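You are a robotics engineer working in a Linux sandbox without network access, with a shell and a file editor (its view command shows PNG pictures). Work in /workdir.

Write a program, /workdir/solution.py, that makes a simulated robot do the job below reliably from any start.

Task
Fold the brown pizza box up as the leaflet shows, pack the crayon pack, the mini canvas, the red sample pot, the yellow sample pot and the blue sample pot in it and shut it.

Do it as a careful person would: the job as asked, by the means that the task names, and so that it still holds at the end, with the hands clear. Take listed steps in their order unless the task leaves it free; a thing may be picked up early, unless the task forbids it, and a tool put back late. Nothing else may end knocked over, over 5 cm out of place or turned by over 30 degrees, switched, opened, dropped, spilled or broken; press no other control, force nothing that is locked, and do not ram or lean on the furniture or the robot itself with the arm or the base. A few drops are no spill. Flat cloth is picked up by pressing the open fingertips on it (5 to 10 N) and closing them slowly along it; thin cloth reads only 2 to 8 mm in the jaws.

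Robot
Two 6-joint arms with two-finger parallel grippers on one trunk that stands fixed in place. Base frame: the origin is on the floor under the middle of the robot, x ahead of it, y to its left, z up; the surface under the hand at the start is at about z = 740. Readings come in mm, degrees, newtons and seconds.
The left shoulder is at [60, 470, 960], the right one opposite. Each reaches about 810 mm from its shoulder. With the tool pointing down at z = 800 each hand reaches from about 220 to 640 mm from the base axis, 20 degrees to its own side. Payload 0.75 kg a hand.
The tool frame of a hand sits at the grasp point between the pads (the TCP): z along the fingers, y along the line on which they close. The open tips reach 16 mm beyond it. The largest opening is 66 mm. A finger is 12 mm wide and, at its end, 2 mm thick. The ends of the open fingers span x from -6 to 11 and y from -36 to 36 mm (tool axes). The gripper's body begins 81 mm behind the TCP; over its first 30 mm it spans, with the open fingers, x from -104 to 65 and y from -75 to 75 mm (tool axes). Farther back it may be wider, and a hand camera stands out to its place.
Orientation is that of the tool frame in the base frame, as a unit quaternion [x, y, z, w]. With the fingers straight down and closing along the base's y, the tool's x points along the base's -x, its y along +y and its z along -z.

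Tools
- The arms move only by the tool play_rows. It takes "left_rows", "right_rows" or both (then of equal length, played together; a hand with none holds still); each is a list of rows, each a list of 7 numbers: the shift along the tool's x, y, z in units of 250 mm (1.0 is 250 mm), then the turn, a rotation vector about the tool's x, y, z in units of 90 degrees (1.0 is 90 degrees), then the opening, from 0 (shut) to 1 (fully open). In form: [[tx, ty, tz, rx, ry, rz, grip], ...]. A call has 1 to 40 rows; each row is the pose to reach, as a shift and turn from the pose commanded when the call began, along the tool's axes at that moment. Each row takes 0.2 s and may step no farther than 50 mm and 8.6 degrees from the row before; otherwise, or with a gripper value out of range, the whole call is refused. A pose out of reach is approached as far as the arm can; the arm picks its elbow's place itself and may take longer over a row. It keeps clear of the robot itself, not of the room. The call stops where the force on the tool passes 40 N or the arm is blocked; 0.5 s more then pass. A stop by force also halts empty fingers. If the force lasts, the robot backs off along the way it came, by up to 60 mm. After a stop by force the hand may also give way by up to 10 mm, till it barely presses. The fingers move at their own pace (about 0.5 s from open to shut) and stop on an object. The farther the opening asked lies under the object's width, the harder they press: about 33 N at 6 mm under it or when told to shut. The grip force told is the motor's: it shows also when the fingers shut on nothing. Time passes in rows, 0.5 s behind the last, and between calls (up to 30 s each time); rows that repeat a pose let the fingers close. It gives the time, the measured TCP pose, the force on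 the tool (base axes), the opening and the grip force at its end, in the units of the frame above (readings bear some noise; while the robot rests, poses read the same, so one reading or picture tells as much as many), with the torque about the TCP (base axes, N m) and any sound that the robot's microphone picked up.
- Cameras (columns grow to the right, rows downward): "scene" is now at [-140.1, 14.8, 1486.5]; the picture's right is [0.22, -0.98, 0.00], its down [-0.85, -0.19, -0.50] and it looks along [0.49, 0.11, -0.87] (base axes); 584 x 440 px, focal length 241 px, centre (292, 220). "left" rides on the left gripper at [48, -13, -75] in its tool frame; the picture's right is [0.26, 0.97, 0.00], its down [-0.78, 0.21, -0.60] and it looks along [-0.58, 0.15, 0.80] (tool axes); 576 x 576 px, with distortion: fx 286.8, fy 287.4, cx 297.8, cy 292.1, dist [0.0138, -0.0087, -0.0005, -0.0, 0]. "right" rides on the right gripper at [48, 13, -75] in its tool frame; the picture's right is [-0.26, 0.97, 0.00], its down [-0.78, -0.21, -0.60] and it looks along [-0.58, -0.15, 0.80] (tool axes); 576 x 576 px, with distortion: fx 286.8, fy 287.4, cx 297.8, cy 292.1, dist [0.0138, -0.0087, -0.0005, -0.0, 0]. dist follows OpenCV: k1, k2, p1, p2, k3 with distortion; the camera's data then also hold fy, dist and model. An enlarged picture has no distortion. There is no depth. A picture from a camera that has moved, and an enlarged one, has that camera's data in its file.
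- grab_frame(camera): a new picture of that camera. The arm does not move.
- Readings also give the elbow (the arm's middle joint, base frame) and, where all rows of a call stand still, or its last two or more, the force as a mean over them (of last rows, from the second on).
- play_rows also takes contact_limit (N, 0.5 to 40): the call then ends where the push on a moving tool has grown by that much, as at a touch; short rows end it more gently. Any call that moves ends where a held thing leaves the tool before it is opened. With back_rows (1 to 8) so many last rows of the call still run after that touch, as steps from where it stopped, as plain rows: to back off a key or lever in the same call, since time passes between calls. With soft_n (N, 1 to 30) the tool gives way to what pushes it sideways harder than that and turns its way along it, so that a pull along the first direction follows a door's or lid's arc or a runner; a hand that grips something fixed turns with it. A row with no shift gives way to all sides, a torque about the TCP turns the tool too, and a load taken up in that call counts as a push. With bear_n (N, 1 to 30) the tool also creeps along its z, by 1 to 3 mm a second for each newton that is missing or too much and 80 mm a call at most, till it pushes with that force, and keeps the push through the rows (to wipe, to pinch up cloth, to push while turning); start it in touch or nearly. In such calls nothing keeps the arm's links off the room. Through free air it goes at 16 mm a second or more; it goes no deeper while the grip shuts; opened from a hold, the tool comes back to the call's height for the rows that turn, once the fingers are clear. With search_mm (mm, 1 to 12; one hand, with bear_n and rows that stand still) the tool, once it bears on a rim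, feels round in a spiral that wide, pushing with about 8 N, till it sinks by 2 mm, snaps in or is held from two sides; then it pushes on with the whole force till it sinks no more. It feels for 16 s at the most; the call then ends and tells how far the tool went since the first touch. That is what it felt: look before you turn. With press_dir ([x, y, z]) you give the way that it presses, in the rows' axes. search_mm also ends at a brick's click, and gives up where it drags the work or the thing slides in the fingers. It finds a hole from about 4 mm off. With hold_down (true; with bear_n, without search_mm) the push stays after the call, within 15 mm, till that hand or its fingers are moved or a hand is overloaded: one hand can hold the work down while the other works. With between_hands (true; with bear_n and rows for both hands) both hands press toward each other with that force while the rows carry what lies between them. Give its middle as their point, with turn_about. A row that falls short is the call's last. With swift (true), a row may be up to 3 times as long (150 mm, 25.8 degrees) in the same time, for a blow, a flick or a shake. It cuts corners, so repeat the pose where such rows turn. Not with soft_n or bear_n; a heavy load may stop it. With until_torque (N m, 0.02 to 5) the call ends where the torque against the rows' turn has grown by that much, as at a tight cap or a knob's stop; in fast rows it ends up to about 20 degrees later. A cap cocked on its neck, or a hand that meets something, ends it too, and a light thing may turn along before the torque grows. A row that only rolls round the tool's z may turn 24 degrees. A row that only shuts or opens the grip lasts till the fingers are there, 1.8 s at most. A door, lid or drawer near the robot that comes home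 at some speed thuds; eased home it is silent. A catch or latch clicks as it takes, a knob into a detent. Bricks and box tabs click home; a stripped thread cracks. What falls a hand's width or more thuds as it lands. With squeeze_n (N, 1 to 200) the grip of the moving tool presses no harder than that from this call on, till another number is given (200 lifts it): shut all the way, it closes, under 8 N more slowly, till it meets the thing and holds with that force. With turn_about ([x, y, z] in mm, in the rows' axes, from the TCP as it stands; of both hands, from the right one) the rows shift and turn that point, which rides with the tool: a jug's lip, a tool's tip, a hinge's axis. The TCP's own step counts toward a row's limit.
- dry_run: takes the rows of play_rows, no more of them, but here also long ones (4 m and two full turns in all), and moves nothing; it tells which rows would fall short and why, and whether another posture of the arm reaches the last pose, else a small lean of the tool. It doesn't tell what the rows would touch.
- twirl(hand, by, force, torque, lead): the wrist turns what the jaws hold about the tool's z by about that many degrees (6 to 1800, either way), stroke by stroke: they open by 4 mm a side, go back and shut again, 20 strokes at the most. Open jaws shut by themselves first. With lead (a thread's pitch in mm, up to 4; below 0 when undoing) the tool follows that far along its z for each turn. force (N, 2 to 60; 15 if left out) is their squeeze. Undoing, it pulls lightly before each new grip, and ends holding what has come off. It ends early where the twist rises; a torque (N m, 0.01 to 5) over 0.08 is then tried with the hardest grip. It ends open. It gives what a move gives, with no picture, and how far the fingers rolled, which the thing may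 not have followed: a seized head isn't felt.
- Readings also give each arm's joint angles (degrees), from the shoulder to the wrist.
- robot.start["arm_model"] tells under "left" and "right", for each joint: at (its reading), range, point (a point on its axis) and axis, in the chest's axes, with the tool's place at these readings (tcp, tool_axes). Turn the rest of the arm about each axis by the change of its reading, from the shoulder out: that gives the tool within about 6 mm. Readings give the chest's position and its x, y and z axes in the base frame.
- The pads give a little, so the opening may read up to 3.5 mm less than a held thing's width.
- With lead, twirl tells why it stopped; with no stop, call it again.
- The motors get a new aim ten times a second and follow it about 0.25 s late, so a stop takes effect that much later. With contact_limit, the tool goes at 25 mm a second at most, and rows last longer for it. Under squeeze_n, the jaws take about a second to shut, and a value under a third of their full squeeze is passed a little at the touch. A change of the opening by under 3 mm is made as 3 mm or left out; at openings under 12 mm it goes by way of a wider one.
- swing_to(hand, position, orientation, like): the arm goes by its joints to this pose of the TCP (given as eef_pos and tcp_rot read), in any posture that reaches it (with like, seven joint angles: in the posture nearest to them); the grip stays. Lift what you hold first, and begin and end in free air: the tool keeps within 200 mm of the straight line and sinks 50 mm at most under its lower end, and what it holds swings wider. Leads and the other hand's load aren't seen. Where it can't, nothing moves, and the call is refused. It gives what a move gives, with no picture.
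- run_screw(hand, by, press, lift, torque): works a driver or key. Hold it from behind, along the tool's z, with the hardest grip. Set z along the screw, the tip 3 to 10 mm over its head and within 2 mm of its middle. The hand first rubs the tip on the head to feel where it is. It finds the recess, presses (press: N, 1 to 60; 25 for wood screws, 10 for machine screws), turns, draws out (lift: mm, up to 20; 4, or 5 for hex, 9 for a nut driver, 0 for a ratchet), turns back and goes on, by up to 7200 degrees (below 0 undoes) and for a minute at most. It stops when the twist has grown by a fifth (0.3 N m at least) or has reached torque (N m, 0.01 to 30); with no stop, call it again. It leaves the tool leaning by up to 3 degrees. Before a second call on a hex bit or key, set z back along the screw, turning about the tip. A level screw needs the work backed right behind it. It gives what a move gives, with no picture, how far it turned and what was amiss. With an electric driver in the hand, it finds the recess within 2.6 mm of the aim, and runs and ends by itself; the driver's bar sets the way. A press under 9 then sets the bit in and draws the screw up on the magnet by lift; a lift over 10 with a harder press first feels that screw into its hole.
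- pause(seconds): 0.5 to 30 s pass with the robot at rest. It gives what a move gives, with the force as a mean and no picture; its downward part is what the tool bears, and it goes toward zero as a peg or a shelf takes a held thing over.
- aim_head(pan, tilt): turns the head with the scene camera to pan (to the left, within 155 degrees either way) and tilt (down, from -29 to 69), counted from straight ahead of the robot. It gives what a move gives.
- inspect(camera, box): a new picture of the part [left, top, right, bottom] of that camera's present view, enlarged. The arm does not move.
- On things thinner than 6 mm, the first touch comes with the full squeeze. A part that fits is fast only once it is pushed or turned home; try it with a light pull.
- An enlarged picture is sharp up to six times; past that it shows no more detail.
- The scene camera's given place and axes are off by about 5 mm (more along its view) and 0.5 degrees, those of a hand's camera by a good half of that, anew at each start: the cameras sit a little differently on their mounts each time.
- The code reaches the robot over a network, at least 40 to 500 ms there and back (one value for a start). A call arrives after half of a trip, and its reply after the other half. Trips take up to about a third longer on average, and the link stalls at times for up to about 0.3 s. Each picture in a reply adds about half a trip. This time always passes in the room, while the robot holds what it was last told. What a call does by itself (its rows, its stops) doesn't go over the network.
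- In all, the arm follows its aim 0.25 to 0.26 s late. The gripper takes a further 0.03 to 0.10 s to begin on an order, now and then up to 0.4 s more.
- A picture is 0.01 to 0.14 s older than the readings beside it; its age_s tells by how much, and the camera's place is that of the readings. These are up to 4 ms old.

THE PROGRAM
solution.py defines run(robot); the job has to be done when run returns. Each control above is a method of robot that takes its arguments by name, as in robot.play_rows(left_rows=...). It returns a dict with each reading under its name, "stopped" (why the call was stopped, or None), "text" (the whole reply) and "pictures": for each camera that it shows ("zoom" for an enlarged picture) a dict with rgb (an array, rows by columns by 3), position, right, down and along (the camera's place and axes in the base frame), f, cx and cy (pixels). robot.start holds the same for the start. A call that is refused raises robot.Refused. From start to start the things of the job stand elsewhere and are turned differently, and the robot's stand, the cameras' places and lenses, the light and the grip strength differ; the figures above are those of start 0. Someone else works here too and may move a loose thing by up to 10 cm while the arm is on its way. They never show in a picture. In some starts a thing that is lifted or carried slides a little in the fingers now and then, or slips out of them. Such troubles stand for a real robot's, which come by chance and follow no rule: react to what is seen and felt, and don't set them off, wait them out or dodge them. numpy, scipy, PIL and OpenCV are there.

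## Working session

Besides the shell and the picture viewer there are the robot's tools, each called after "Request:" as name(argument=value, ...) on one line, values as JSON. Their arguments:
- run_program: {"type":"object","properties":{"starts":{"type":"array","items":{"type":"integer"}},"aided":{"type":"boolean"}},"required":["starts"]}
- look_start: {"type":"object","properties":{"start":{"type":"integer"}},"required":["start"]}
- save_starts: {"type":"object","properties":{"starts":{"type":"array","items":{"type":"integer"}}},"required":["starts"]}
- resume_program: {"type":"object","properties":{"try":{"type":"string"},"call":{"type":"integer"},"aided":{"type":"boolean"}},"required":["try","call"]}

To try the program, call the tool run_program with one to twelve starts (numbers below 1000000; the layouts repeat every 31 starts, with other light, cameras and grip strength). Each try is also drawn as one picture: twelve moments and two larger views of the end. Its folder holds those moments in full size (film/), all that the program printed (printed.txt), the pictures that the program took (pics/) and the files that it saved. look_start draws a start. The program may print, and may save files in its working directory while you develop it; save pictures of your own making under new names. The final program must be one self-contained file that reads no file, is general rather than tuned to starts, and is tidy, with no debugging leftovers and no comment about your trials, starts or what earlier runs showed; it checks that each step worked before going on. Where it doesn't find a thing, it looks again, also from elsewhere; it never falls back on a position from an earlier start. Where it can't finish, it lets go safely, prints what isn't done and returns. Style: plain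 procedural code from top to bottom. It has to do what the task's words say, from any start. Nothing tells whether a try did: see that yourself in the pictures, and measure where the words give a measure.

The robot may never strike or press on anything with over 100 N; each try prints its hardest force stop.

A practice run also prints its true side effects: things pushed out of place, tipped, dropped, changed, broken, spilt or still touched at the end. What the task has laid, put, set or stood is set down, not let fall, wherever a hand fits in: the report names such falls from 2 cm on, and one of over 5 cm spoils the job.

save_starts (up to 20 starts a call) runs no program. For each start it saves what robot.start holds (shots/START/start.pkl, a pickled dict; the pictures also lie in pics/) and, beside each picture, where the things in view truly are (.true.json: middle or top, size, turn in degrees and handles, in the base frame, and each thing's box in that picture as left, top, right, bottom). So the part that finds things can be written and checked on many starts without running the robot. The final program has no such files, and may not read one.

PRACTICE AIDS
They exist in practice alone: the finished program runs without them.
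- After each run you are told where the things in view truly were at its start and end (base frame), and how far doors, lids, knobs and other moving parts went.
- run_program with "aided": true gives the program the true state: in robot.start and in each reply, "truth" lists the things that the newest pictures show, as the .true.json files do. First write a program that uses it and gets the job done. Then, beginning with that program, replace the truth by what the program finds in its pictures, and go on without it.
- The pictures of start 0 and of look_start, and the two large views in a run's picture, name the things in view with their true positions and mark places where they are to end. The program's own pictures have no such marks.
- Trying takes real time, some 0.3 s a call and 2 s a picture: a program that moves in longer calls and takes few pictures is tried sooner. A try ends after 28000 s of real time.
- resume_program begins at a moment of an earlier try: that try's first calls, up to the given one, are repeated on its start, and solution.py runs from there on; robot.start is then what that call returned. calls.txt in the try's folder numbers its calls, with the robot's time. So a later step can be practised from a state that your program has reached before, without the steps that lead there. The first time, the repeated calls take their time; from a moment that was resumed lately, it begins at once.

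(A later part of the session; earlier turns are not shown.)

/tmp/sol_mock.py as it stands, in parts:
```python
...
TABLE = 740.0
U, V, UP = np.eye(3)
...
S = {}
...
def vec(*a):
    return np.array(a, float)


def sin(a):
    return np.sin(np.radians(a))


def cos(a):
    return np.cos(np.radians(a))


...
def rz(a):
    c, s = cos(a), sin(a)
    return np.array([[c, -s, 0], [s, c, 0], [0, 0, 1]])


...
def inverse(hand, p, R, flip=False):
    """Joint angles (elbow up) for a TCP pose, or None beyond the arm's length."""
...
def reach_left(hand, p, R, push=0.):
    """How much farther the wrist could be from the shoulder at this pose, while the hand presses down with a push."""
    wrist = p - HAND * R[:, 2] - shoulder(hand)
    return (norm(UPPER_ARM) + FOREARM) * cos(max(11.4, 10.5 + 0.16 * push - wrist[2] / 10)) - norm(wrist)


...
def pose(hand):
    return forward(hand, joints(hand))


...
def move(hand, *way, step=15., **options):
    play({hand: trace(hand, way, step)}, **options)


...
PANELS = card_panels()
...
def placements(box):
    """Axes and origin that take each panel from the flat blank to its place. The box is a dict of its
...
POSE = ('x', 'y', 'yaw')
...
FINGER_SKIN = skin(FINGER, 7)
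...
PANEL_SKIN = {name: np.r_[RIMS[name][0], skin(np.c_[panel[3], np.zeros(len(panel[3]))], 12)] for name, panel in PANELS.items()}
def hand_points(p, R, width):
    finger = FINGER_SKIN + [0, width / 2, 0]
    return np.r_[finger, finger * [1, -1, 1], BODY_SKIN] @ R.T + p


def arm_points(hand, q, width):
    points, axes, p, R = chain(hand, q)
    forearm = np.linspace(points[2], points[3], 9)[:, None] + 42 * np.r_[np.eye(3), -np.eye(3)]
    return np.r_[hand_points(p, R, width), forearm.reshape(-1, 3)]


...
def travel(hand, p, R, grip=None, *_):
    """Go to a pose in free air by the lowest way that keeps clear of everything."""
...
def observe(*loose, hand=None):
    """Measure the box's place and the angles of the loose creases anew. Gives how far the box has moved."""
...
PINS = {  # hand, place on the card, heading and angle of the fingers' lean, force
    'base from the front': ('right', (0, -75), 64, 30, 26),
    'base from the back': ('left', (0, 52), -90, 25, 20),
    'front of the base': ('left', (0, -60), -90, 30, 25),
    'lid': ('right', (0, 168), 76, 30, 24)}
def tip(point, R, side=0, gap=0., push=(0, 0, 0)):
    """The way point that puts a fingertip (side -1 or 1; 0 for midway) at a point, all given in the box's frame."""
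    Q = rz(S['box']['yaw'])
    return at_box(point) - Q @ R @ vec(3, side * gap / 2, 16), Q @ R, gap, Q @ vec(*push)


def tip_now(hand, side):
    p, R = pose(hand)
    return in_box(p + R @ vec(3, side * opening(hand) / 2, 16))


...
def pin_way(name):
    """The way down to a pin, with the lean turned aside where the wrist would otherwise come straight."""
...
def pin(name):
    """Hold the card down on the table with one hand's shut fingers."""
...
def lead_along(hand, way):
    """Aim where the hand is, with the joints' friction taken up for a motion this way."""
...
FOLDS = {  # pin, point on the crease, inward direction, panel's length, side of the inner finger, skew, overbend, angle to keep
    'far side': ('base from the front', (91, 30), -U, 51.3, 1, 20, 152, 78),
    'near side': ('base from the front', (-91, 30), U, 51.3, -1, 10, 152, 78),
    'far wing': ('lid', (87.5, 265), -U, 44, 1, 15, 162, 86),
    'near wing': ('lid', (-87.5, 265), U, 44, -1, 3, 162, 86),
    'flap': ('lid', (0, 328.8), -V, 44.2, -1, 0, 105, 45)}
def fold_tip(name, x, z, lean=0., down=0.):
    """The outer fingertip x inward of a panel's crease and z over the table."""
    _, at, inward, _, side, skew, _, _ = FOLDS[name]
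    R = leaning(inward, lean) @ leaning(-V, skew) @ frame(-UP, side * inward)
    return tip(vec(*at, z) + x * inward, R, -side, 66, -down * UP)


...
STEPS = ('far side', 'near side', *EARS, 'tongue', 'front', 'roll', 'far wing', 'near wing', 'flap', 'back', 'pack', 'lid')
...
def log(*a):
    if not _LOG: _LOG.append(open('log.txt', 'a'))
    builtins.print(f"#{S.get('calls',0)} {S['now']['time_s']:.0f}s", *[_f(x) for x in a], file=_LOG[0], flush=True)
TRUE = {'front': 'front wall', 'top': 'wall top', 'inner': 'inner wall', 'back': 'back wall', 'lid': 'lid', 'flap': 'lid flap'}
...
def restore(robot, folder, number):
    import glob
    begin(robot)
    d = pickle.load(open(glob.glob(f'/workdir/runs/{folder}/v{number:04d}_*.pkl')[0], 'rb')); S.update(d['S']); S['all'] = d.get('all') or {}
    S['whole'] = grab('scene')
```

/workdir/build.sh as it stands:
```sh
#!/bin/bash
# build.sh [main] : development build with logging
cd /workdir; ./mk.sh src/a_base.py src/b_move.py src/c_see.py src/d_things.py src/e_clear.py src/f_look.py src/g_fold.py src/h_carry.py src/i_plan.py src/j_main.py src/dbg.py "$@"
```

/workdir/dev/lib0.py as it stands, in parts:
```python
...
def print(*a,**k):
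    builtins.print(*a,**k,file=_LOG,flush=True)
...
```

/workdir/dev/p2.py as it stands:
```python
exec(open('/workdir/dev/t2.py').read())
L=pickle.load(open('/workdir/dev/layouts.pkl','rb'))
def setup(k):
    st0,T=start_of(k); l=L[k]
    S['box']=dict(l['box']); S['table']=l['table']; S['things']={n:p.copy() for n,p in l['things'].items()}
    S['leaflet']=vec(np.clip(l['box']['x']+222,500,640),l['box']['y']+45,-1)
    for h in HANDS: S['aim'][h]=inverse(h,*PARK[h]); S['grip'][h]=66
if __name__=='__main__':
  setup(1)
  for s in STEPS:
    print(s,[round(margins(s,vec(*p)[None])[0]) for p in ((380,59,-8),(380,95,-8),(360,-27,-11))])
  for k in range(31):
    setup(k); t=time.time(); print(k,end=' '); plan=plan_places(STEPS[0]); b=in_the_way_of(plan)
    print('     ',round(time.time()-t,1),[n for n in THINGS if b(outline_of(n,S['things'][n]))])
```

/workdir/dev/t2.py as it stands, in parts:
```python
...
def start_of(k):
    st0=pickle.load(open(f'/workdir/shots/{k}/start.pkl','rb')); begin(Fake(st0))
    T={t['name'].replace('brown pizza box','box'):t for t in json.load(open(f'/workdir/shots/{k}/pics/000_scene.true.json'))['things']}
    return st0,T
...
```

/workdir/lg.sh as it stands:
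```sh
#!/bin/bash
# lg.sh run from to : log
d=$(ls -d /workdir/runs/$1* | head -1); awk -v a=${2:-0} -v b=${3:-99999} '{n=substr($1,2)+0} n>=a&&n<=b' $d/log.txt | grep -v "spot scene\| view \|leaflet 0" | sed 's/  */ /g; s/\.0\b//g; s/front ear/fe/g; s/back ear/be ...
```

Request:
resume_program(try="075_start1", call=47, aided=true)

```text
start 1: the program ran to its end; ended at 229 s after 90 calls; force stops 0; side effects: kit box is still touched; picture: runs/076_start1/film.png
truly, at the start (base frame, mm): brown pizza box middle [380.0, 59.0, 741.0], turned -8.0 degrees; crayon pack middle [418.0, -220.0, 748.0], turned -6.0 degrees; brown pizza box inside top [380.0, 60.0, 742.0], turned -8.0 degrees; mini canvas middle [317.0, -277.0, 748.0], turned -21.0 degrees; red sample pot middle [566.0, -125.0, 749.0], turned -114.0 degrees; yellow sample pot middle [537.0, -236.0, 749.0], turned -144.0 degrees; blue sample pot middle [608.0, -263.0, 749.0], turned -45.0 degrees; brown pizza box front wall middle [362.0, -61.0, 741.0], turned to -0.0 degrees (shut 90.0, open 0.0); brown pizza box left side middle [264.0, 76.0, 741.0], turned to -0.0 degrees (shut 90.0, open 0.0); brown pizza box wall top middle [358.0, -89.0, 741.0], turned to -0.0 degrees (shut 90.0, open 0.0); brown pizza box left front ear middle [246.0, -44.0, 741.0], turned to -0.0 degrees (shut 90.0, open 0.0); brown pizza box right side middle [495.0, 42.0, 741.0], turned to 0.0 degrees (shut 90.0, open 0.0); brown pizza box inner wall middle [354.0, -116.0, 741.0], turned to -0.0 degrees (shut 90.0, open 0.0); brown pizza box back wall middle [397.0, 178.0, 741.0], turned to -0.0 degrees (shut 90.0, open 0.0); brown pizza box right front ear middle [477.0, -78.0, 741.0], turned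 to -0.0 degrees (shut 90.0, open 0.0); brown pizza box left back ear middle [282.0, 195.0, 741.0], turned to 0.0 degrees (shut 90.0, open 0.0)
truly, at the end (base frame, mm): brown pizza box middle [367.0, 62.0, 741.0], turned -3.0 degrees; crayon pack middle [418.0, -220.0, 748.0], turned -6.0 degrees; brown pizza box inside top [367.0, 63.0, 742.0], turned -3.0 degrees; mini canvas middle [317.0, -277.0, 748.0], turned -21.0 degrees; red sample pot middle [566.0, -125.0, 749.0], turned -114.0 degrees; yellow sample pot middle [537.0, -236.0, 749.0], turned -144.0 degrees; blue sample pot middle [608.0, -263.0, 749.0], turned -45.0 degrees; brown pizza box front wall middle [360.0, -59.0, 741.0], turned to 0.0 degrees (shut 90.0, open 0.0); brown pizza box right side middle [484.0, 54.0, 741.0], turned to 0.0 degrees (shut 90.0, open 0.0); brown pizza box wall top middle [358.0, -87.0, 741.0], turned to -0.0 degrees (shut 90.0, open 0.0); brown pizza box inner wall middle [357.0, -115.0, 741.0], turned to -0.0 degrees (shut 90.0, open 0.0); brown pizza box right back ear middle [491.0, 174.0, 741.0], turned to 0.2 degrees (shut 90.0, open 0.0); brown pizza box left front ear middle [243.0, -53.0, 741.0], turned to 0.0 degrees (shut 90.0, open 0.0); brown pizza box right front ear middle [476.0, -67.0, 741.0], turned to 0.1 degrees (shut 90.0, open 0.0); brown pizza box left side middle [250.0, 69.0, 741.0], turned to 0.1 degrees (shut 90.0, open 0.0); brown pizza box back wall middle [375.0, 182.0, 741.0], turned to 0.0 degrees (shut 90.0, open 0.0)
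truly, parts that move: brown pizza box front wall turns from 90 (shut) to 0 (open) degrees: -0 at the start, -0 to -0 on the way, 0 at the end; brown pizza box left side turns from 90 (shut) to 0 (open) degrees: -0 at the start, -0 to 0.1 on the way, 0.1 at the end; brown pizza box wall top turns from 90 (shut) to 0 (open) degrees: -0 at the start, -0 to -0 on the way, -0 at the end; brown pizza box left front ear turns from 90 (shut) to 0 (open) degrees: -0 at the start, -0 to -0 on the way, 0 at the end; brown pizza box right side turns from 90 (shut) to 0 (open) degrees: 0 at the start, 0 to 13.7 on the way, 0 at the end; brown pizza box inner wall turns from 90 (shut) to 0 (open) degrees: -0 at the start, -0 to -0 on the way, -0 at the end; brown pizza box back wall turns from 90 (shut) to 0 (open) degrees: -0 at the start, -0 to 0.1 on the way, 0 at the end; brown pizza box right front ear turns from 90 (shut) to 0 (open) degrees: -0 at the start, -0 to 0.1 on the way, 0.1 at the end
```

```bash
cd /workdir; W=300 ./lg.sh 076 0 999 | grep -v see
```

```text
#56 139s VAR 6 20 6 3 felt (-2.3 -1.2 -0.2 0.4 1.7) 1.25 [38.9 0 5.6 12]
#64 149s VAR 0 20 6 3 felt (-3.3 2.7 5.4 7.5 9.7) 2.8 [48.7 0 8.1 11.4]
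#72 159s VAR -4 20 6 3 felt (-3.3 1.6 4.9 8.3 11.8) 6.2 [58.9 0.1 8.4 12.6]
#84 171s VAR 2 10 6 3 felt (-2 -0.8 -0.6) 1.55 [66.7 13.7 -1.4 2.9] [67.4 13.7 -1.5 2.9] [68.2 13.6 -1.4 3] [69 13.6 -1.5 3] [69.8 13.5 -1.4 3.1] [70.6 13.4 -1.3 3.1]
#96 184s VAR 2 20 6 8 felt (-2.9 -0.9 -0.4) 0.95 [79.3 13.3 0.3 3.5] [80 13.3 0.3 3.5] [80.8 13.3 0.3 3.5] [81.6 13.2 0.3 3.5] [82.4 13.2 0.3 3.5] [83.2 13.2 0.3 3.6]
#103 192s VAR 2 20 4 3 felt (-4.4 -3.1 -1.2 -0.9) 0.99 [92.2 0 8.5 5.8]
#116 205s VAR 2 20 9 3 felt (-4.6 -1 -0 0.3) 0.99 [0.7 13.1 0.2 2.3] [1.4 13.1 0.3 2.4] [2.2 13.1 0.2 2.5] [3 13.1 0.2 2.6] [3.8 13.1 0.2 2.7] [4.6 13 0.2 2.8]
#128 218s VAR 12 20 6 3 felt (-4.5 -1.4 -1.1) 1.72 [12.8 12.5 0.1 2.8] [13.6 12.5 0.2 2.8] [14.4 12.4 0.2 2.8] [15.2 12.4 0.2 2.9] [15.9 12.4 0.2 2.9] [16.7 12.4 0.1 2.9]
#136 228s VAR 2 3 6 3 felt (-4.2 -1.3 -0.2 0.2) -0.46 [26.7 13.3 0.5 2] [27.5 0 11.2 7.8]
```

```bash
cd /workdir; cat > dev/r.py <<'EOF'
def trial(name, lean, N, down, seat, tag):
    _, at, inward, length, side, _, _, _ = FOLDS[name]
    Q = rz(S['box']['yaw']); true = 'box ' + TRUE[name]
    b0 = vec(*S['all']['box']['centre'][:2], S['all']['box']['yaw'])
    move('left', *[fold_tip(name, -length - 3, z, lean, d) for z, d in ((12, 0), (4, 0), (-1, down))], step=10)
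    felt = [tip_now('left', -side)]
    for _ in range(4):
        lead_along('left', Q @ inward)
        move('left', pose('left') + (66, Q @ ((N + 0.5 * down) * inward - down * UP)), step=3)
        felt.append(tip_now('left', -side))
        if (felt[-1] - felt[-2]) @ inward < 0.6: break
    lead_along('left', Q @ inward)
    R = Q.T @ pose('left')[1]
    way = [tip(felt[-1], R, -side, 66, N * inward - seat * UP)] * 2
    way += [tip(felt[-1] + length * ((1 - cos(a)) * inward + sin(a) * UP), R, -side, 66, N * (cos(a) * inward - sin(a) * UP) + 1.5 * UP) for a in (5, 14)]
    move('left', *way, step=12)
    a = S['all'][true]['now']; t = tip_now('left', -side) - felt[-1]; F = np.array(S['now']['left_ft_force']) @ Q
    # wiggle: does it hold?
    move('left', way[-1][:3] + (way[-1][3] * 0.6,))
    a2 = S['all'][true]['now']
    b1 = vec(*S['all']['box']['centre'][:2], S['all']['box']['yaw'])
    log('VAR', tag, name[:3], lean, N, down, seat, 'felt', vec(*[(f - vec(*at, 0)) @ inward + length for f in felt], felt[-1][2]), 'A', a, a2, 'slip', t[2] - length * sin(a), 'F', F, 'box', b1 - b0)
    move('left', fold_tip(name, -length - 8, 18, 6))
    observe()

def run(robot):
    restore(robot, '075_start1', 48)
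    for tag in ('old', 'line'):
      for name in ('far side', 'near side'):
        if tag == 'line':
            s = 1 if name == 'far side' else -1
            PINS[name] = ('right', (-55 * s, -20), 64, 30, 26)
            FOLDS[name] = (name, (91 * s, -5)) + FOLDS[name][2:]
            pin(name)
        length = FOLDS[name][3]
        travel('left', *fold_tip(name, -length - 3.5, 70, 6))
        for v in ((6,6,3,3),(6,9,4,4),(4,7,4,10),(10,7,4,10),(4,5,4,10),(4,9,4,10),(6,7,6,6)):
            try: trial(name, *v, tag)
            except Hitch as h: log('HITCH', h)
EOF
./build.sh dev/r.py
```

```text
(no output)
```

Request:
resume_program(try="075_start1", call=47, aided=true)

```text
start 1: the program ran to its end; ended at 346 s after 164 calls; force stops 0; side effects: kit box is still touched; picture: runs/077_start1/film.png
truly, at the start (base frame, mm): brown pizza box middle [380.0, 59.0, 741.0], turned -8.0 degrees; crayon pack middle [418.0, -220.0, 748.0], turned -6.0 degrees; brown pizza box inside top [380.0, 60.0, 742.0], turned -8.0 degrees; mini canvas middle [317.0, -277.0, 748.0], turned -21.0 degrees; red sample pot middle [566.0, -125.0, 749.0], turned -114.0 degrees; yellow sample pot middle [537.0, -236.0, 749.0], turned -144.0 degrees; blue sample pot middle [608.0, -263.0, 749.0], turned -45.0 degrees; brown pizza box front wall middle [362.0, -61.0, 741.0], turned to -0.0 degrees (shut 90.0, open 0.0); brown pizza box left side middle [264.0, 76.0, 741.0], turned to -0.0 degrees (shut 90.0, open 0.0); brown pizza box wall top middle [358.0, -89.0, 741.0], turned to -0.0 degrees (shut 90.0, open 0.0); brown pizza box left front ear middle [246.0, -44.0, 741.0], turned to -0.0 degrees (shut 90.0, open 0.0); brown pizza box right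 side middle [495.0, 42.0, 741.0], turned to 0.0 degrees (shut 90.0, open 0.0); brown pizza box inner wall middle [354.0, -116.0, 741.0], turned to -0.0 degrees (shut 90.0, open 0.0); brown pizza box back wall middle [397.0, 178.0, 741.0], turned to -0.0 degrees (shut 90.0, open 0.0); brown pizza box right front ear middle [477.0, -78.0, 741.0], turned to -0.0 degrees (shut 90.0, open 0.0); brown pizza box left back ear middle [282.0, 195.0, 741.0], turned to 0.0 degrees (shut 90.0, open 0.0)
truly, at the end (base frame, mm): brown pizza box middle [361.0, 64.0, 741.0], turned -1.0 degrees; crayon pack middle [418.0, -220.0, 748.0], turned -6.0 degrees; brown pizza box inside top [361.0, 66.0, 742.0], turned -1.0 degrees; mini canvas middle [317.0, -277.0, 748.0], turned -21.0 degrees; red sample pot middle [566.0, -125.0, 749.0], turned -114.0 degrees; blue sample pot middle [608.0, -263.0, 749.0], turned -45.0 degrees; brown pizza box left side middle [244.0, 66.0, 741.0], turned to 0.1 degrees (shut 90.0, open 0.0); brown pizza box right side middle [478.0, 63.0, 741.0], turned to 0.1 degrees (shut 90.0, open 0.0); brown pizza box front wall middle [360.0, -56.0, 741.0], turned to 0.0 degrees (shut 90.0, open 0.0); brown pizza box right front ear middle [477.0, -59.0, 741.0], turned to 0.2 degrees (shut 90.0, open 0.0); brown pizza box left back ear middle [246.0, 186.0, 741.0], turned to 0.2 degrees (shut 90.0, open 0.0); brown pizza box left front ear middle [243.0, -56.0, 741.0], turned to 0.0 degrees (shut 90.0, open 0.0); brown pizza box wall top middle [360.0, -85.0, 741.0], turned to -0.0 degrees (shut 90.0, open 0.0); brown pizza box inner wall middle [359.0, -113.0, 741.0], turned to -0.0 degrees (shut 90.0, open 0.0); brown pizza box back wall middle [363.0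, 185.0, 741.0], turned to 0.1 degrees (shut 90.0, open 0.0); brown pizza box right back ear middle [480.0, 183.0, 741.0], turned to 0.4 degrees (shut 90.0, open 0.0)
truly, parts that move: brown pizza box front wall turns from 90 (shut) to 0 (open) degrees: -0 at the start, -0 to -0 on the way, 0 at the end; brown pizza box left side turns from 90 (shut) to 0 (open) degrees: -0 at the start, -0 to 0.1 on the way, 0.1 at the end; brown pizza box wall top turns from 90 (shut) to 0 (open) degrees: -0 at the start, -0 to -0 on the way, -0 at the end; brown pizza box left front ear turns from 90 (shut) to 0 (open) degrees: -0 at the start, -0 to -0 on the way, 0 at the end; brown pizza box right side turns from 90 (shut) to 0 (open) degrees: 0 at the start, -0.2 to 14.3 on the way, 0.1 at the end; brown pizza box inner wall turns from 90 (shut) to 0 (open) degrees: -0 at the start, -0 to -0 on the way, -0 at the end; brown pizza box back wall turns from 90 (shut) to 0 (open) degrees: -0 at the start, -0 to 0.1 on the way, 0.1 at the end; brown pizza box right front ear turns from 90 (shut) to 0 (open) degrees: -0 at the start, -0 to 0.3 on the way, 0.2 at the end
```

```bash
cd /workdir; W=300 ./lg.sh 077 0 999 | grep -v see | cut -d' ' -f3-
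```

```text
VAR old far 6 6 3 3 felt [-4.5 -1.4 -0.2 0.9 1.8 1.6] A 0.1 0.1 slip 11.6 F [0.8 0 -0.5] box [-3 0 1]
VAR old far 6 9 4 4 felt [-4.1 -1 -0.7 1.5] A 9.4 9.5 slip -0.1 F [9.3 0.4 -1.5] box [-1 0 0]
VAR old far 4 7 4 10 felt [-2.3 -0.3 -0.1 1] A 10.1 10.8 slip 0.48 F [6.9 1.5 -2.3] box [-2 1 1]
VAR old far 10 7 4 10 felt [-2.3 -1.1 -0.4 0.1 1.6] A 11.3 11.3 slip 0.08 F [8.4 0.2 -2.3] box [-2 0 1]
VAR old far 4 5 4 10 felt [-2.4 -0.7 -0.6 1.1] A -0.2 0 slip 12.9 F [-0.9 0.7 -0.5] box [-1 0 0]
VAR old far 4 9 4 10 felt [-1.9 0.3 1.3 2.7 3.8 1.1] A 0 0 slip 4.7 F [-3.1 2.4 0.9] box [-5 1 3]
VAR old far 6 7 6 6 felt [-2.1 -0.6 -0.5 1.4] A 14.2 0 slip 0.15 F [8.8 -0.2 -1] box [-1 0 0]
>> left hand out of reach, approached as far as the arm can: row 6 (row 6: the arm would meet the robot's body; short by 3 mm and 0 degrees)
HITCH out of reach
>> left hand out of reach, approached as far as the arm can: row 2 (row 2: the arm would meet the robot's body; short by 11 mm and 0 degrees)
HITCH out of reach
>> left hand out of reach, approached as far as the arm can: row 2 (row 2: the arm would meet the robot's body; short by 9 mm and 1 degrees)
HITCH out of reach
>> left hand out of reach, approached as far as the arm can: row 3 (row 3: the arm would meet the robot's body; short by 19 mm and 2 degrees)
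HITCH out of reach
>> left hand out of reach, approached as far as the arm can: row 3 (row 3: the arm would meet the robot's body; short by 9 mm and 1 degrees)
HITCH out of reach
>> left hand out of reach, approached as far as the arm can: row 2 (row 2: the arm would meet the robot's body; short by 9 mm and 0 degrees)
HITCH out of reach
>> left hand out of reach, approached as far as the arm can: row 2 (row 2: the arm would meet the robot's body; short by 16 mm and 1 degrees)
HITCH out of reach
pin r err [1.8 -0.3 2.2] tipz 1.3 F [3.6 6.4 28.1] g 0
VAR line far 6 6 3 3 felt [-1.7 -0.5 -0.4 1.4] A 13.4 13.3 slip -0 F [8 -2.2 -1.6] box [-1 0 0]
VAR line far 6 9 4 4 felt [-3.3 -0.7 -0.4 1.6] A 13 11.8 slip 0.18 F [5.5 4.5 -1.4] box [0 0 0]
VAR line far 4 7 4 10 felt [-1.4 -0.7 -0.2 1.3] A 14.3 14.2 slip 0.23 F [8.8 -0.4 -1.5] box [-1 0 1]
VAR line far 10 7 4 10 felt [-2.7 -1.2 -1.2 1.6] A 10.8 10.2 slip 0.28 F [9.7 -2.3 -2] box [-1 1 0]
VAR line far 4 5 4 10 felt [-1.5 -0.8 -0.9 1.3] A 11.5 10.8 slip -0 F [8.8 -2.5 -1.8] box [0 1 0]
VAR line far 4 9 4 10 felt [-2.8 -0.8 -0.7 1.7] A 12.7 0 slip -0.24 F [4.5 4.3 -0.2] box [-1 0 0]
VAR line far 6 7 6 6 felt [-2 -0.6 -0.4 1.3] A 13.5 13 slip 0.2 F [10.1 -2.6 -0.6] box [0 0 0]
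pin r err [0.3 -0.2 2.3] tipz 1.29 F [0.2 1.6 30.7] g 0
>> left hand out of reach, approached as far as the arm can: row 6 (row 6: the arm would meet the robot's body; short by 4 mm and 0 degrees)
HITCH out of reach
>> left hand out of reach, approached as far as the arm can: row 2 (row 2: the arm would meet the robot's body; short by 9 mm and 0 degrees)
HITCH out of reach
>> left hand out of reach, approached as far as the arm can: row 2 (row 2: the arm would meet the robot's body; short by 8 mm and 0 degrees)
HITCH out of reach
>> left hand out of reach, approached as far as the arm can: row 3 (row 3: the arm would meet the robot's body; short by 25 mm and 2 degrees)
HITCH out of reach
>> left hand out of reach, approached as far as the arm can: row 3 (row 3: the arm would meet the robot's body; short by 9 mm and 0 degrees)
HITCH out of reach
>> left hand out of reach, approached as far as the arm can: row 2 (row 2: the arm would meet the robot's body; short by 9 mm and 0 degrees)
HITCH out of reach
>> left hand out of reach, approached as far as the arm can: row 2 (row 2: the arm would meet the robot's body; short by 13 mm and 1 degrees)
HITCH out of reach
```

```bash
cd /workdir; cat dev/t2.py | head -30; cat dev/p3.py
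```

```text
import pickle,glob,json,sys,os,time
from PIL import Image
exec(open(os.environ.get('SOL','/workdir/solution.py')).read())
def log(*a):
    if VERB: print(*[_f(x) for x in a])
VERB=True
class Fake:
    class Refused(Exception): pass
    def __init__(s,start): s.start=start
def start_of(k):
    st0=pickle.load(open(f'/workdir/shots/{k}/start.pkl','rb')); begin(Fake(st0))
    T={t['name'].replace('brown pizza box','box'):t for t in json.load(open(f'/workdir/shots/{k}/pics/000_scene.true.json'))['things']}
    return st0,T
def unjpg(pic):
    pic=dict(pic)
    if np.asarray(pic['rgb']).ndim<3: pic['rgb']=cv2.imdecode(pic['rgb'],1)
    return pic
def load(f,state=True):
    d=pickle.load(open(f,'rb')); pic=unjpg(d['pic'])
    if state: S.update(d['S'])
    S['now']=d['r']; S['all']=d.get('all') or {}; S['truth']=d.get('truth')
    cam=f[:-4].split('_')[-1]; cam='scene' if cam=='zoom' else cam
    return view_of(cam,pic)
def draw(v,box=None,gam=.7,hid=True):
    im=(255*(np.clip(v['rgb'],0,255)/255)**gam).astype(np.uint8).copy()
    if hid:
        cs,_=cv2.findContours(v['hidden'],cv2.RETR_LIST,cv2.CHAIN_APPROX_NONE); cv2.drawContours(im,cs,-1,(0,120,255),1)
    if box:
        for s in card_shapes(box):
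            if ((s-v['t'])@v['R'][:,2]).min()>10: cv2.polylines(im,[np.round(project(v,s)*8).astype(np.int32)],True,(255,0,0),1,cv2.LINE_AA,3)
import sys
ARGS=sys.argv[1:]
__name__='x'
exec(open('/workdir/dev/p2.py').read())
import traceback
M=dict(rows=0,calls=0,pics=0)
def call(name,**a):
    M['calls']+=1
    if name=='pause': M['rows']+=5*a['seconds']
S['aim']={h:inverse(h,*PARK[h]) for h in HANDS}; S['grip']=dict(left=66,right=66)
def joints(h): return S['aim'][h]
def opening(h):
    if S['grip'][h]<1 and M.get('w'): return M['w']
    return S['grip'][h]
def play(tracks,rest=True,**o):
    M['calls']+=1; M['rows']+=max(len(t) for t in tracks.values())+2*rest
    for h,t in tracks.items():
        for q,g,f in t:
            pts=arm_points(h,q,g); d=min(off_deck(pts).min(),off_leaflet(pts).min()); r=reach_left(h,*forward(h,q))
            if d<-1 or r<-3 or joint_room(q)<3: M['bad'].setdefault((M['step'],h,sys._getframe(2).f_code.co_name),[]).append((d,r,joint_room(q)))
        S['aim'][h],S['grip'][h],S['push'][h]=t[-1]
def settle(h): pass
def st(*a): pass
def hook(*a): pass
def get_ready(): pass
def refresh_things(): M['pics']+=1
def look_again(h,n): M['pics']+=1; M['w']=THINGS[n]['size'][0]; return 0
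def observe(*loose,hand=None):
    M['pics']+=1+bool(hand); c=sys._getframe(1).f_code.co_name; b=S['box']; M['w']=0
    if c in('fold','fold_ear'): b[loose[0]]=60. if loose[0]=='flap' else 88.
    if c=='lift_tongue': b['front']=8.
    if c=='raise_front': b['front']=45.
    if c=='roll_front': S['heard']='click'
    if c=='raise_back' and loose: b['back']=20. if len(loose)==1 else 42.
    return 0
_log=log
def log(*a):
    if a[0]=='STEP': M['step']=a[1]
    if a[0]=='HITCH' and 'tb' in ARGS: traceback.print_exc(); print(S['things'],S['box']); sys.exit()
    if a[0] in ('HITCH','GAVE UP','dragged','take') and (V2 or a[0][0] in 'HG') or a[0]=='  travel' and V2: _log(*a)
    if a[0]=='dragged': M['drags']+=1
    if a[0]=='take': M['takes']+=1
V2='v' in ARGS
_begin=begin
for k in [int(a) for a in ARGS if a.isdigit()] or range(31):
    begin=_begin; setup(k); begin=lambda r:None; M.update(rows=0,calls=0,pics=0,bad={},step='',drags=0,takes=0); t=time.time()
    S['table']=(min(S['table'][0],np.concatenate(card_shapes(S['box']))[:,0].min()),S['table'][1])
    try: run(S['robot'])
    except Exception: traceback.print_exc()
    print(k,'cpu',round(time.time()-t),'min',round((M['rows']*.2+M['calls']*.9+M['pics']*1.)/60,1),'drags',M['drags'],'takes',M['takes'],{kk:np.min(v,0).round() for kk,v in M['bad'].items()},flush=True)
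```

```bash
cd /workdir; ./build.sh; cat > dev/s1.py <<'EOF'
exec(open('/workdir/dev/t2.py').read())
start_of(1)
def path(name):
    L=FOLDS[name][3]; top=FOLDS[name][6]; r=L-(14 if top<155 else 10)
    return [fold_tip(name,-L-3,0,6),fold_tip(name,-L-3,70,6)]+[fold_tip(name,-r*cos(a),r*sin(a)+1) for a in (60,90,120,top)]+[fold_tip(name,-30,110)]
for name,place,vs in (('far side',(385,60,-6),(0,20,40)),('near side',(385,60,-6),(0,20,40)),('far wing',(380,-55,-6),(240,265)),('near wing',(380,-55,-6),(240,265))):
    S['box']=dict(zip(POSE,place)); F=FOLDS[name]; s=np.sign(F[1][0]); out=[]
    for v in vs:
      for skew in (F[5],F[5]+10):
        FOLDS[name]=(F[0],(F[1][0],v))+F[2:5]+(skew,)+F[6:]
        P=path(name); lm=min(reach_left('left',*p[:2]) for p in P); q5=min((inverse('left',*p[:2])[4] if inverse('left',*p[:2]) is not None else -99) for p in P)
        tree=cKDTree(np.concatenate([arm_points('left',inverse('left',*p[:2]),66) if inverse('left',*p[:2]) is not None else hand_points(*p[:3]) for p in P]))
        for lever in (30,45,60):
          for pu in (-65,-40,0):
            for hd in (50,64,76,90):
              for tilt in (30,40):
                PINS['x']=('right',(pu*s,v-lever),hd,tilt,26); W=pin_way('x')
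                qs=[inverse('right',*w[:2]) for w in W]
                if any(q is None for q in qs): continue
                pts=arm_points('right',qs[2],0)
                d=tree.query(pts)[0].min(); rm=min(reach_left('right',*w[:2],26) for w in W)
                out.append((lever,-d,v,skew,pu*s,hd,tilt,rm,lm,q5,min(q[4] for q in qs),pts[2*len(FINGER_SKIN):,2].min()-TABLE))
    print(name)
    for lever in (30,45,60):
        for o in sorted(o for o in out if o[0]==lever and o[7]>0)[:4]: print('  ',np.round(o).astype(int))
    FOLDS[name]=F
EOF
python3 dev/s1.py
```

```text
far side
   [ 30 -48  20  30 -65  50  40 108  34  38  17  17]
   [ 30 -48   0  30 -65  50  40 127  25  39  16  17]
   [ 30 -48  40  30 -65  50  40  88  42  38  18  17]
   [ 30 -39  40  30 -65  76  40  87  42  38  18  17]
   [ 45 -61   0  30 -65  50  40 141  25  39  15  17]
   [ 45 -61  40  30 -65  50  40 103  42  38  17  17]
   [ 45 -61  20  30 -65  50  40 122  34  38  16  17]
   [ 45 -50   0  30 -40  50  40 134  25  39  13  17]
   [ 60 -74   0  30 -65  50  40 155  25  39  15  17]
   [ 60 -74  20  30 -65  50  40 136  34  38  15  17]
   [ 60 -74  40  30 -65  50  40 117  42  38  16  17]
   [ 60 -61  20  30 -40  50  40 129  34  38  13  17]
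near side
   [ 30 -34  20  20  65  90  40  34 155  16  32  17]
   [ 30 -34  40  20  65  90  40  18 167  15  34  17]
   [ 30 -34   0  20  65  90  40  49 142  18  31  17]
   [ 30 -32   0  20  65  64  40  66 142  18  20  17]
   [ 45 -41   0  20  65  90  40  61 142  18  31  17]
   [ 45 -41  20  20  65  90  40  46 155  16  32  17]
   [ 45 -41  40  20  65  90  40  30 167  15  33  17]
   [ 45 -41  20  20  65  76  40  64 155  16  19  17]
   [ 60 -48   0  20  65  90  40  72 142  18  31  17]
   [ 60 -48  20  20  65  90  40  57 155  16  31  17]
   [ 60 -48  40  20  65  90  40  42 167  15  32  17]
   [ 60 -46  20  20  65  50  40  73 155  16  20  17]
far wing
   [ 30 -42 240  25 -65  50  40   4  72  39  31  17]
   [ 30 -38 240  25 -65  64  40  14  72  39  22  17]
   [ 30 -35 240  25 -65  76  40  15  72  39  20  17]
   [ 30 -35 240  15 -65  64  40  14  59  41  22  17]
   [ 45 -54 240  25 -65  50  40  19  72  39  28  17]
   [ 45 -47 265  25 -65  64  40   5  78  40  24  17]
   [ 45 -47 240  25 -65  64  40  29  72  39  18  17]
   [ 45 -43 240  25 -65  76  40  29  72  39  17  17]
   [ 60 -65 240  25 -65  50  40  33  72  39  25  17]
   [ 60 -65 265  25 -65  50  40   9  78  40  30  17]
   [ 60 -59 265  25 -65  64  40  19  78  40  20  17]
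   [ 60 -59 240  25 -65  64  40  43  72  39  15  17]
near wing
   [ 45  -5 240   3   0  64  40   7 172  27  22  17]
   [ 45  -5 240  13   0  76  40   4 191  18  24  17]
   [ 45  -5 240  13   0  64  40   7 191  18  22  17]
   [ 45  -5 240   3   0  76  40   4 172  27  24  17]
   [ 60 -18 240  13   0  90  40   5 191  18  32  17]
   [ 60 -17 240  13  40  64  40   4 191  18  23  17]
   [ 60 -15 240  13  40  50  40   0 191  18  27  17]
   [ 60 -13 240  13   0  76  40  18 191  18  21  17]
```

```bash
cd /workdir; cat dev/f2.py dev/f3.py | cut -c1-220; ls old; grep -n "plough" dev/*.py | cut -c1-170 | head -20
```

```text
WATCH=('front wall','top','inner','right front ear','right side')
def ang(tag=''):
    T = S['all']; b = T.get('box')
    log(f"#{S['calls']}", tag, b and (b['centre'][:2], b['yaw'], b['tilt']), T.get('box lid',{}).get('centre'), {k[4:]: t['now'] for k, t in T.items() if 'now' in t and any(w in k for w in WATCH)})
def sidelift(h,H,n,m,r,w,s,N=8,top=48,follow=.2,grow=12):
    """n: inward across the hinge, m: the way of the push along the hinge, w: half width"""
    ax=np.cross(UP,n)
    def at(a,out=0,dz=0,f=None):
        R=turn(ax*a*follow)@turn(np.cross(UP,m)*-np.interp(a,[12,40],[6,6+grow]))@frame(-UP,s*m)
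        return tip(H+r*(-cos(a)*n+sin(a)*UP)-(w+out)*m+dz*UP,R,-s,66,f)
    jump(h,*at(0,6,30)); move(h,at(0,6,6),at(0,6,-1,-5*UP),step=6)
    move(h,at(0,0,0,-3*UP+2*m),at(0,0,0,-2*UP+N*m),at(0,0,0,N*m),step=3); st(h,'edge'); ang()
    for a in(1,14,24,33,40,top):
        move(h,at(a,0,0,N*m+1.5*(cos(a)*UP+sin(a)*n)),step=4,rest=False); ang(a)
    st(h); call('pause',seconds=2)
    move(h,at(top,14),at(top,14,50)); look()
def steer(h,point,guess=None,gain=.6,most=16,near=2.0,times=3,step=6):
    """Go to a point against a load, learning the push that it takes."""
    p,R,g=point[:3]; f=S['push'][h] if guess is None else guess
    for k in range(times):
        why=move(h,(p,R,g,f),step=step)
        miss=p+16*R[:,2]-(pose(h)[0]+16*pose(h)[1][:,2])
        if why or np.linalg.norm(miss)<near: break
        f=f+gain*miss; f*=min(1,most/np.linalg.norm(f))
    return why
def raise_flap(h,H,n,L,s,skew_dir,skew,top,lean=5.5,N=9,name=None):
    ax=np.cross(UP,n); R0=frame(-UP*cos(skew)+skew_dir*sin(skew),s*n)
    def at(x,z,f=None,t=lean): return tip(H+x*n+z*UP,turn(ax*-t)@R0,-s,66,f)
    def arc(a,r,f=None): return at(-r*cos(a),r*sin(a),f,max(0,lean-.5*a) if a>99 else lean-.0*a)
    for k in range(4):
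        jump(h,*at(-L-7,35)); move(h,at(-L-7,8),at(-L-7,-1,-5*UP),step=6)
        move(h,at(-L,0,-3*UP+2*n),at(-L,0,-2*UP+N*n),at(-L,0,N*n),step=3); st(h,'edge')
        move(h,*[arc(a,L,N*(cos(a)*n-sin(a)*UP)*np.interp(a,[16,45],[1,.5])+1.5*UP) for a in(2,8,16,30,45)],step=4); ang('lift')
        if A(name)>25: break
        move(h,at(-L-12,40)); look()
    r=L-14
    move(h,at(-20,r,None,2),at(0,r,None,0),at(r*.5,r*.85,None,0),at(-r*cos(top),r*sin(top)+1,-3*UP*(top>120),0),step=7); call('pause',seconds=2); ang('over'); st(h)
    move(h,at(r*.5,r*.85,None,0),at(-25,r+2,None,0),at(-28,80,None,0),step=10); look()
def tip_now(h,side):
    p,R=pose(h); return p+R@vec(3,side*opening(h)/2,16)
def lean_for(h,d):
    """Lead the joints' friction for a motion along d."""
    p,R=aim(h); S['lean'][h]=np.clip((inverse(h,p+d,R,S['aim'][h][4]<0)-S['aim'][h])/.02,-1,1)
def fine():
    T=S['all']; b=np.array(T['box']['centre'][:2]); l=np.array(T['box lid']['centre'][:2])
    S['box']=vec(*b,heading(l-b)-90)
def feel_edge(h,E,n,R,side,gap=3.5):
    """Slide a fingertip over the table to the card's edge near E."""
    def at(x,z,f=None): return tip(E+x*n+z*UP,R,side,66,f)
    jump(h,*at(-gap,40)); move(h,at(-gap,12),at(-gap,4),at(-gap,-1,-3*UP),step=10); seq=[tip_now(h,side)]
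    for k in range(5):
        S['aim'][h]=joints(h); p,Q=pose(h); lean_for(h,n)
        move(h,(p,Q,66,10*n-4.5*UP),step=3); seq.append(tip_now(h,side))
        if (seq[-1]-seq[-2])@n<.6 and seq[-1][2]<seq[0][2]+.5: break
    log('feel',*[np.r_[(q-E)@n,q[2]-TABLE] for q in seq])
    S['aim'][h]=joints(h); lean_for(h,n)
    return seq[-1]
def fold(h,H,n,L,s,skew_dir,skew,top,name=None,N=9,hold=2):
    ax=np.cross(UP,n); R0=frame(-UP*cos(skew)+skew_dir*sin(skew),s*n); R=turn(ax*-6)@R0
    for k in range(4):
        E=feel_edge(h,H-L*n,n,R,-s); H1=E+L*n; Q=pose(h)[1]
        def arc(a,f): return tip(H1-L*cos(a)*n+L*sin(a)*UP,Q,-s,66,f)
        move(h,arc(0,N*n-2*UP),*[arc(a,N*(cos(a)*n-sin(a)*UP)*np.interp(a,[16,45],[1,.6])+1.5*UP) for a in(2,8,16,30,45)],step=4); ang('lift')
        r=np.linalg.norm(tip_now(h,-s)-H1); log('radius',r-L)
        if A(name)>25: break
        move(h,tip(H-(L+12)*n+40*UP,R,-s,66)); look()
    r=L-14
    def at(x,z,f=None): return tip(H1+x*n+z*UP,R0,-s,66,f)
    way=[at(-20,r),at(0,r)]+[at(-r*cos(a),r*sin(a)+1,-3*UP*(a>120)) for a in np.linspace(115,top,3)]
    move(h,*way,step=7); steer(h,way[-1],most=10); call('pause',seconds=hold); ang('over'); st(h)
    move(h,at(r*.6,r*.85),at(-25,r+2),at(-28,80),step=10); look()
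a_base.py
b_move.py
c_see.py
d_cal.py
e_things.py
dev/f1.py:16:def plough(h,H,n,L,s,lean=8,top=155,N=5,skew=0):
```

```bash
cd /workdir; cat > dev/s1.py <<'EOF'
exec(open('/workdir/dev/t2.py').read())
start_of(1)
def pts(P): return np.concatenate([arm_points('left',inverse('left',*p[:2]),66) if inverse('left',*p[:2]) is not None else hand_points(*p[:3]) for p in P])
for name,place,opts in (('far side',(385,60,-6),((-20,10,70),(-40,-10,50))),('near side',(385,60,-6),((-20,10,70),(-40,-10,50))),('far wing',(380,-55,-6),((170,208,265),(170,208,285))),('near wing',(380,-55,-6),((170,208,265),(170,208,285)))):
    S['box']=dict(zip(POSE,place)); F=FOLDS[name]; s=np.sign(F[1][0]); L=F[3]; top=F[6]; r=L-(14 if top<155 else 10)
    print(name)
    for pv,v1,v2 in opts:
        FOLDS[name]=(F[0],(F[1][0],v1))+F[2:]; P1=[fold_tip(name,-L-3,0,6),fold_tip(name,-L-3,70,6),fold_tip(name,-L*cos(60),L*sin(60),6)]
        FOLDS[name]=(F[0],(F[1][0],v2))+F[2:]; P2=[fold_tip(name,-L-3,0,6)]+[fold_tip(name,-r*cos(a),r*sin(a)+1) for a in (60,90,120,top)]+[fold_tip(name,-30,110)]
        lm=[min(reach_left('left',*p[:2]) for p in P) for P in (P1,P2)]
        t1,t2=cKDTree(pts(P1)),cKDTree(pts(P2))
        for pu in (0,-25,-45):
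            row=[]
            for hd,tilt in ((64,30),(76,30),(64,38),(76,38)):
                PINS['x']=('right',(pu*s,pv),hd,tilt,26); W=pin_way('x'); q=inverse('right',*W[2][:2])
                if q is None: continue
                A=arm_points('right',q,0); row.append(np.round([t1.query(A)[0].min(),t2.query(A)[0].min(),min(reach_left('right',*w[:2],26) for w in W)]).astype(int))
            print('  ',pv,v1,v2,np.round(lm),pu,*row)
    FOLDS[name]=F
EOF
python3 dev/s1.py
```

```text
far side
   -20 10 70 [15. 43.] 0 [15 31 79] [ 9 35 75] [24 52 91] [25 51 92]
   -20 10 70 [15. 43.] -25 [29 44 90] [28 45 87] [ 38  59 103] [ 39  60 104]
   -20 10 70 [15. 43.] -45 [46 52 98] [47 46 96] [45 54 99] [ 49  55 101]
   -40 -10 50 [ 5. 35.] 0 [15 31 97] [ 9 35 93] [ 24  52 108] [ 25  51 109]
   -40 -10 50 [ 5. 35.] -25 [ 29  44 108] [ 28  45 105] [ 38  59 120] [ 35  53 108]
   -40 -10 50 [ 5. 35.] -45 [ 46  52 116] [ 47  46 114] [ 45  54 116] [ 49  55 118]
near side
   -20 10 70 [177. 163.] 0 [ 5 18 79] [12 19 75] [12 33 91] [12 32 92]
   -20 10 70 [177. 163.] -25 [ 7 17 67] [20 16 63] [34 32 78] [31 31 79]
   -20 10 70 [177. 163.] -45 [17 34 57] [27 29 52] [24 36 75] [36 38 68]
   -40 -10 50 [162. 151.] 0 [ 5 18 97] [12 19 93] [ 12  33 108] [ 12  32 109]
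   -40 -10 50 [162. 151.] -25 [ 7 17 85] [20 16 80] [34 32 94] [31 31 96]
   -40 -10 50 [162. 151.] -45 [17 34 74] [27 29 68] [38 38 83] [36 38 84]
far wing
   170 208 265 [47. 71.] 0 [18 26  8] [11 31  6] [32 42 26] [26 47 23]
   170 208 265 [47. 71.] -25 [24 40 18] [21 42 16] [39 55 36] [34 57 34]
   170 208 265 [47. 71.] -45 [40 48 25] [40 41 24] [54 63 43] [50 58 42]
   170 208 285 [47. 76.] 0 [18 46  8] [11 50  6] [32 62 26] [26 66 23]
   170 208 285 [47. 76.] -25 [24 55 18] [21 60 16] [39 71 36] [34 76 34]
   170 208 285 [47. 76.] -45 [40 68 25] [40 61 24] [54 83 43] [50 77 42]
near wing
   170 208 265 [210. 185.] 0 [6 7 8] [ 7 12  6] [ 5 22 26] [ 5 26 23]
   170 208 265 [210. 185.] -25 [ 7 17 -2] [16 17 -6] [15 25 16] [27 28 11]
   170 208 265 [210. 185.] -45 [ 13  29 -11] [ 23  28 -15] [20 33  7] [33 34  1]
   170 208 285 [210. 195.] 0 [ 6 26  8] [ 7 30  6] [ 5 41 26] [ 5 45 23]
   170 208 285 [210. 195.] -25 [ 7 31 -2] [16 33 -6] [15 43 16] [27 47 11]
   170 208 285 [210. 195.] -45 [ 13  41 -11] [ 23  39 -15] [20 48  7] [33 51  1]
```

```bash
cd /workdir; cat > dev/s1.py <<'EOF'
exec(open('/workdir/dev/t2.py').read())
start_of(1)
def pts(P): return np.concatenate([arm_points('left',inverse('left',*p[:2]),66) if inverse('left',*p[:2]) is not None else hand_points(*p[:3]) for p in P])
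for name,place,opts,pvs in (('far side',(385,60,-6),((10,65),),(-25,)),('near side',(385,60,-6),((10,70),),(-25,)),('far wing',(380,-55,-6),((210,275),),(165,180)),('near wing',(380,-55,-6),((210,280),(222,280)),(165,180))):
    done=STEPS[:STEPS.index(name)]
    S['box']=dict(zip(POSE,place),**{n:86. for n in done+('top','inner')*('roll' in done) if n in PANELS}); F=FOLDS[name]; s=np.sign(F[1][0]); L=F[3]; top=F[6]; r=L-(14 if top<155 else 10)
    C=np.concatenate([PANEL_SKIN[n]@R.T+t for n,(R,t) in placements(S['box']).items()]); C=cKDTree(np.r_[C[C[:,2]>TABLE+5],[[0,0,0]]])
    print(name); out=[]
    for v1,v2 in opts:
      for skew in (F[5],F[5]+8):
        G=F[2:5]+(skew,)+F[6:]
        FOLDS[name]=(F[0],(F[1][0],v1))+G; P1=[fold_tip(name,-L-3,0,6),fold_tip(name,-L-3,70,6),fold_tip(name,-L*cos(60),L*sin(60),6)]
        FOLDS[name]=(F[0],(F[1][0],v2))+G; P2=[fold_tip(name,-L-3,0,6)]+[fold_tip(name,-r*cos(a),r*sin(a)+1) for a in (60,90,120,top)]+[fold_tip(name,-30,110)]
        lm=min(reach_left('left',*p[:2]) for p in P1+P2); q5=min(inverse('left',*p[:2])[4] for p in P1+P2)
        t1=cKDTree(pts(P1+P2))
        for pu in (0,-20,-35,-50):
          for pv in pvs:
            for hd in (52,64,76,88,100):
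              for tilt in (24,30,36):
                PINS['x']=('right',(pu*s,pv),hd,tilt,26); W=pin_way('x'); q=inverse('right',*W[2][:2])
                if q is None: continue
                A=arm_points('right',q,0); a,b,c=t1.query(A)[0].min(),min(99,C.query(A)[0].min()),min(reach_left('right',*w[:2],26) for w in W)
                out.append((-min(a-8,b*1.5,c*.7+8),v1,v2,skew,pu*s,pv,hd,tilt,a,b,c,lm,q5,q[4]))
    for o in sorted(out)[:6]: print('  ',np.round(o).astype(int))
    FOLDS[name]=F
EOF
python3 dev/s1.py
```

```text
far side
   [-64  10  65  28 -50 -25  52  36  72  99 113  27  39  14]
   [-58  10  65  20 -50 -25  52  36  66  99 113  15  41  14]
   [-56  10  65  28 -50 -25  64  36  64  99 115  27  39  11]
   [-54  10  65  28 -50 -25  88  36  62  99 107  27  39  18]
   [-54  10  65  28 -50 -25  76  36  62  99 105  27  39  20]
   [-54  10  65  28 -35 -25  52  36  62  99 108  27  39  14]
near side
   [-31  10  70  18  35 -25  88  30  39  25  51 180  15  34]
   [-31  10  70  18  50 -25  76  30  39  21  53 180  15  29]
   [-27  10  70  18  35 -25  76  36  40  18  74 180  15  19]
   [-26  10  70  10  35 -25  76  36  34  18  74 163  22  19]
   [-26  10  70  10  50 -25  76  36  40  17  66 163  22  21]
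   [-26  10  70  18  50 -25  76  36  45  17  66 180  15  21]
far wing
   [-17 210 275  23   0 165  64  30  33  12  13  60  40  35]
   [-17 210 275  23 -20 165  76  30  30  11  19  60  40  34]
   [-16 210 275  15   0 165  64  30  24  12  13  48  40  35]
   [-15 210 275  23   0 180  76  36  24  12  10  60  40  28]
   [-15 210 275  23   0 165  76  30  27  15  10  60  40  36]
   [-15 210 275  23 -20 180  88  36  25  12  10  60  40  33]
near wing
   [-21 222 280  11  20 165  64  36  36  15  18 206  17  25]
   [-19 222 280   3  20 165  64  36  27  15  18 193  24  25]
   [-18 210 280  11  20 165  64  36  26  15  18 206  17  25]
   [-11 210 280  11  20 165  64  30  20  16   5 206  17  37]
   [-11 222 280   3  20 165  64  30  22  16   5 193  24  37]
   [-11 222 280  11  20 165  64  30  31  16   5 206  17  37]
```

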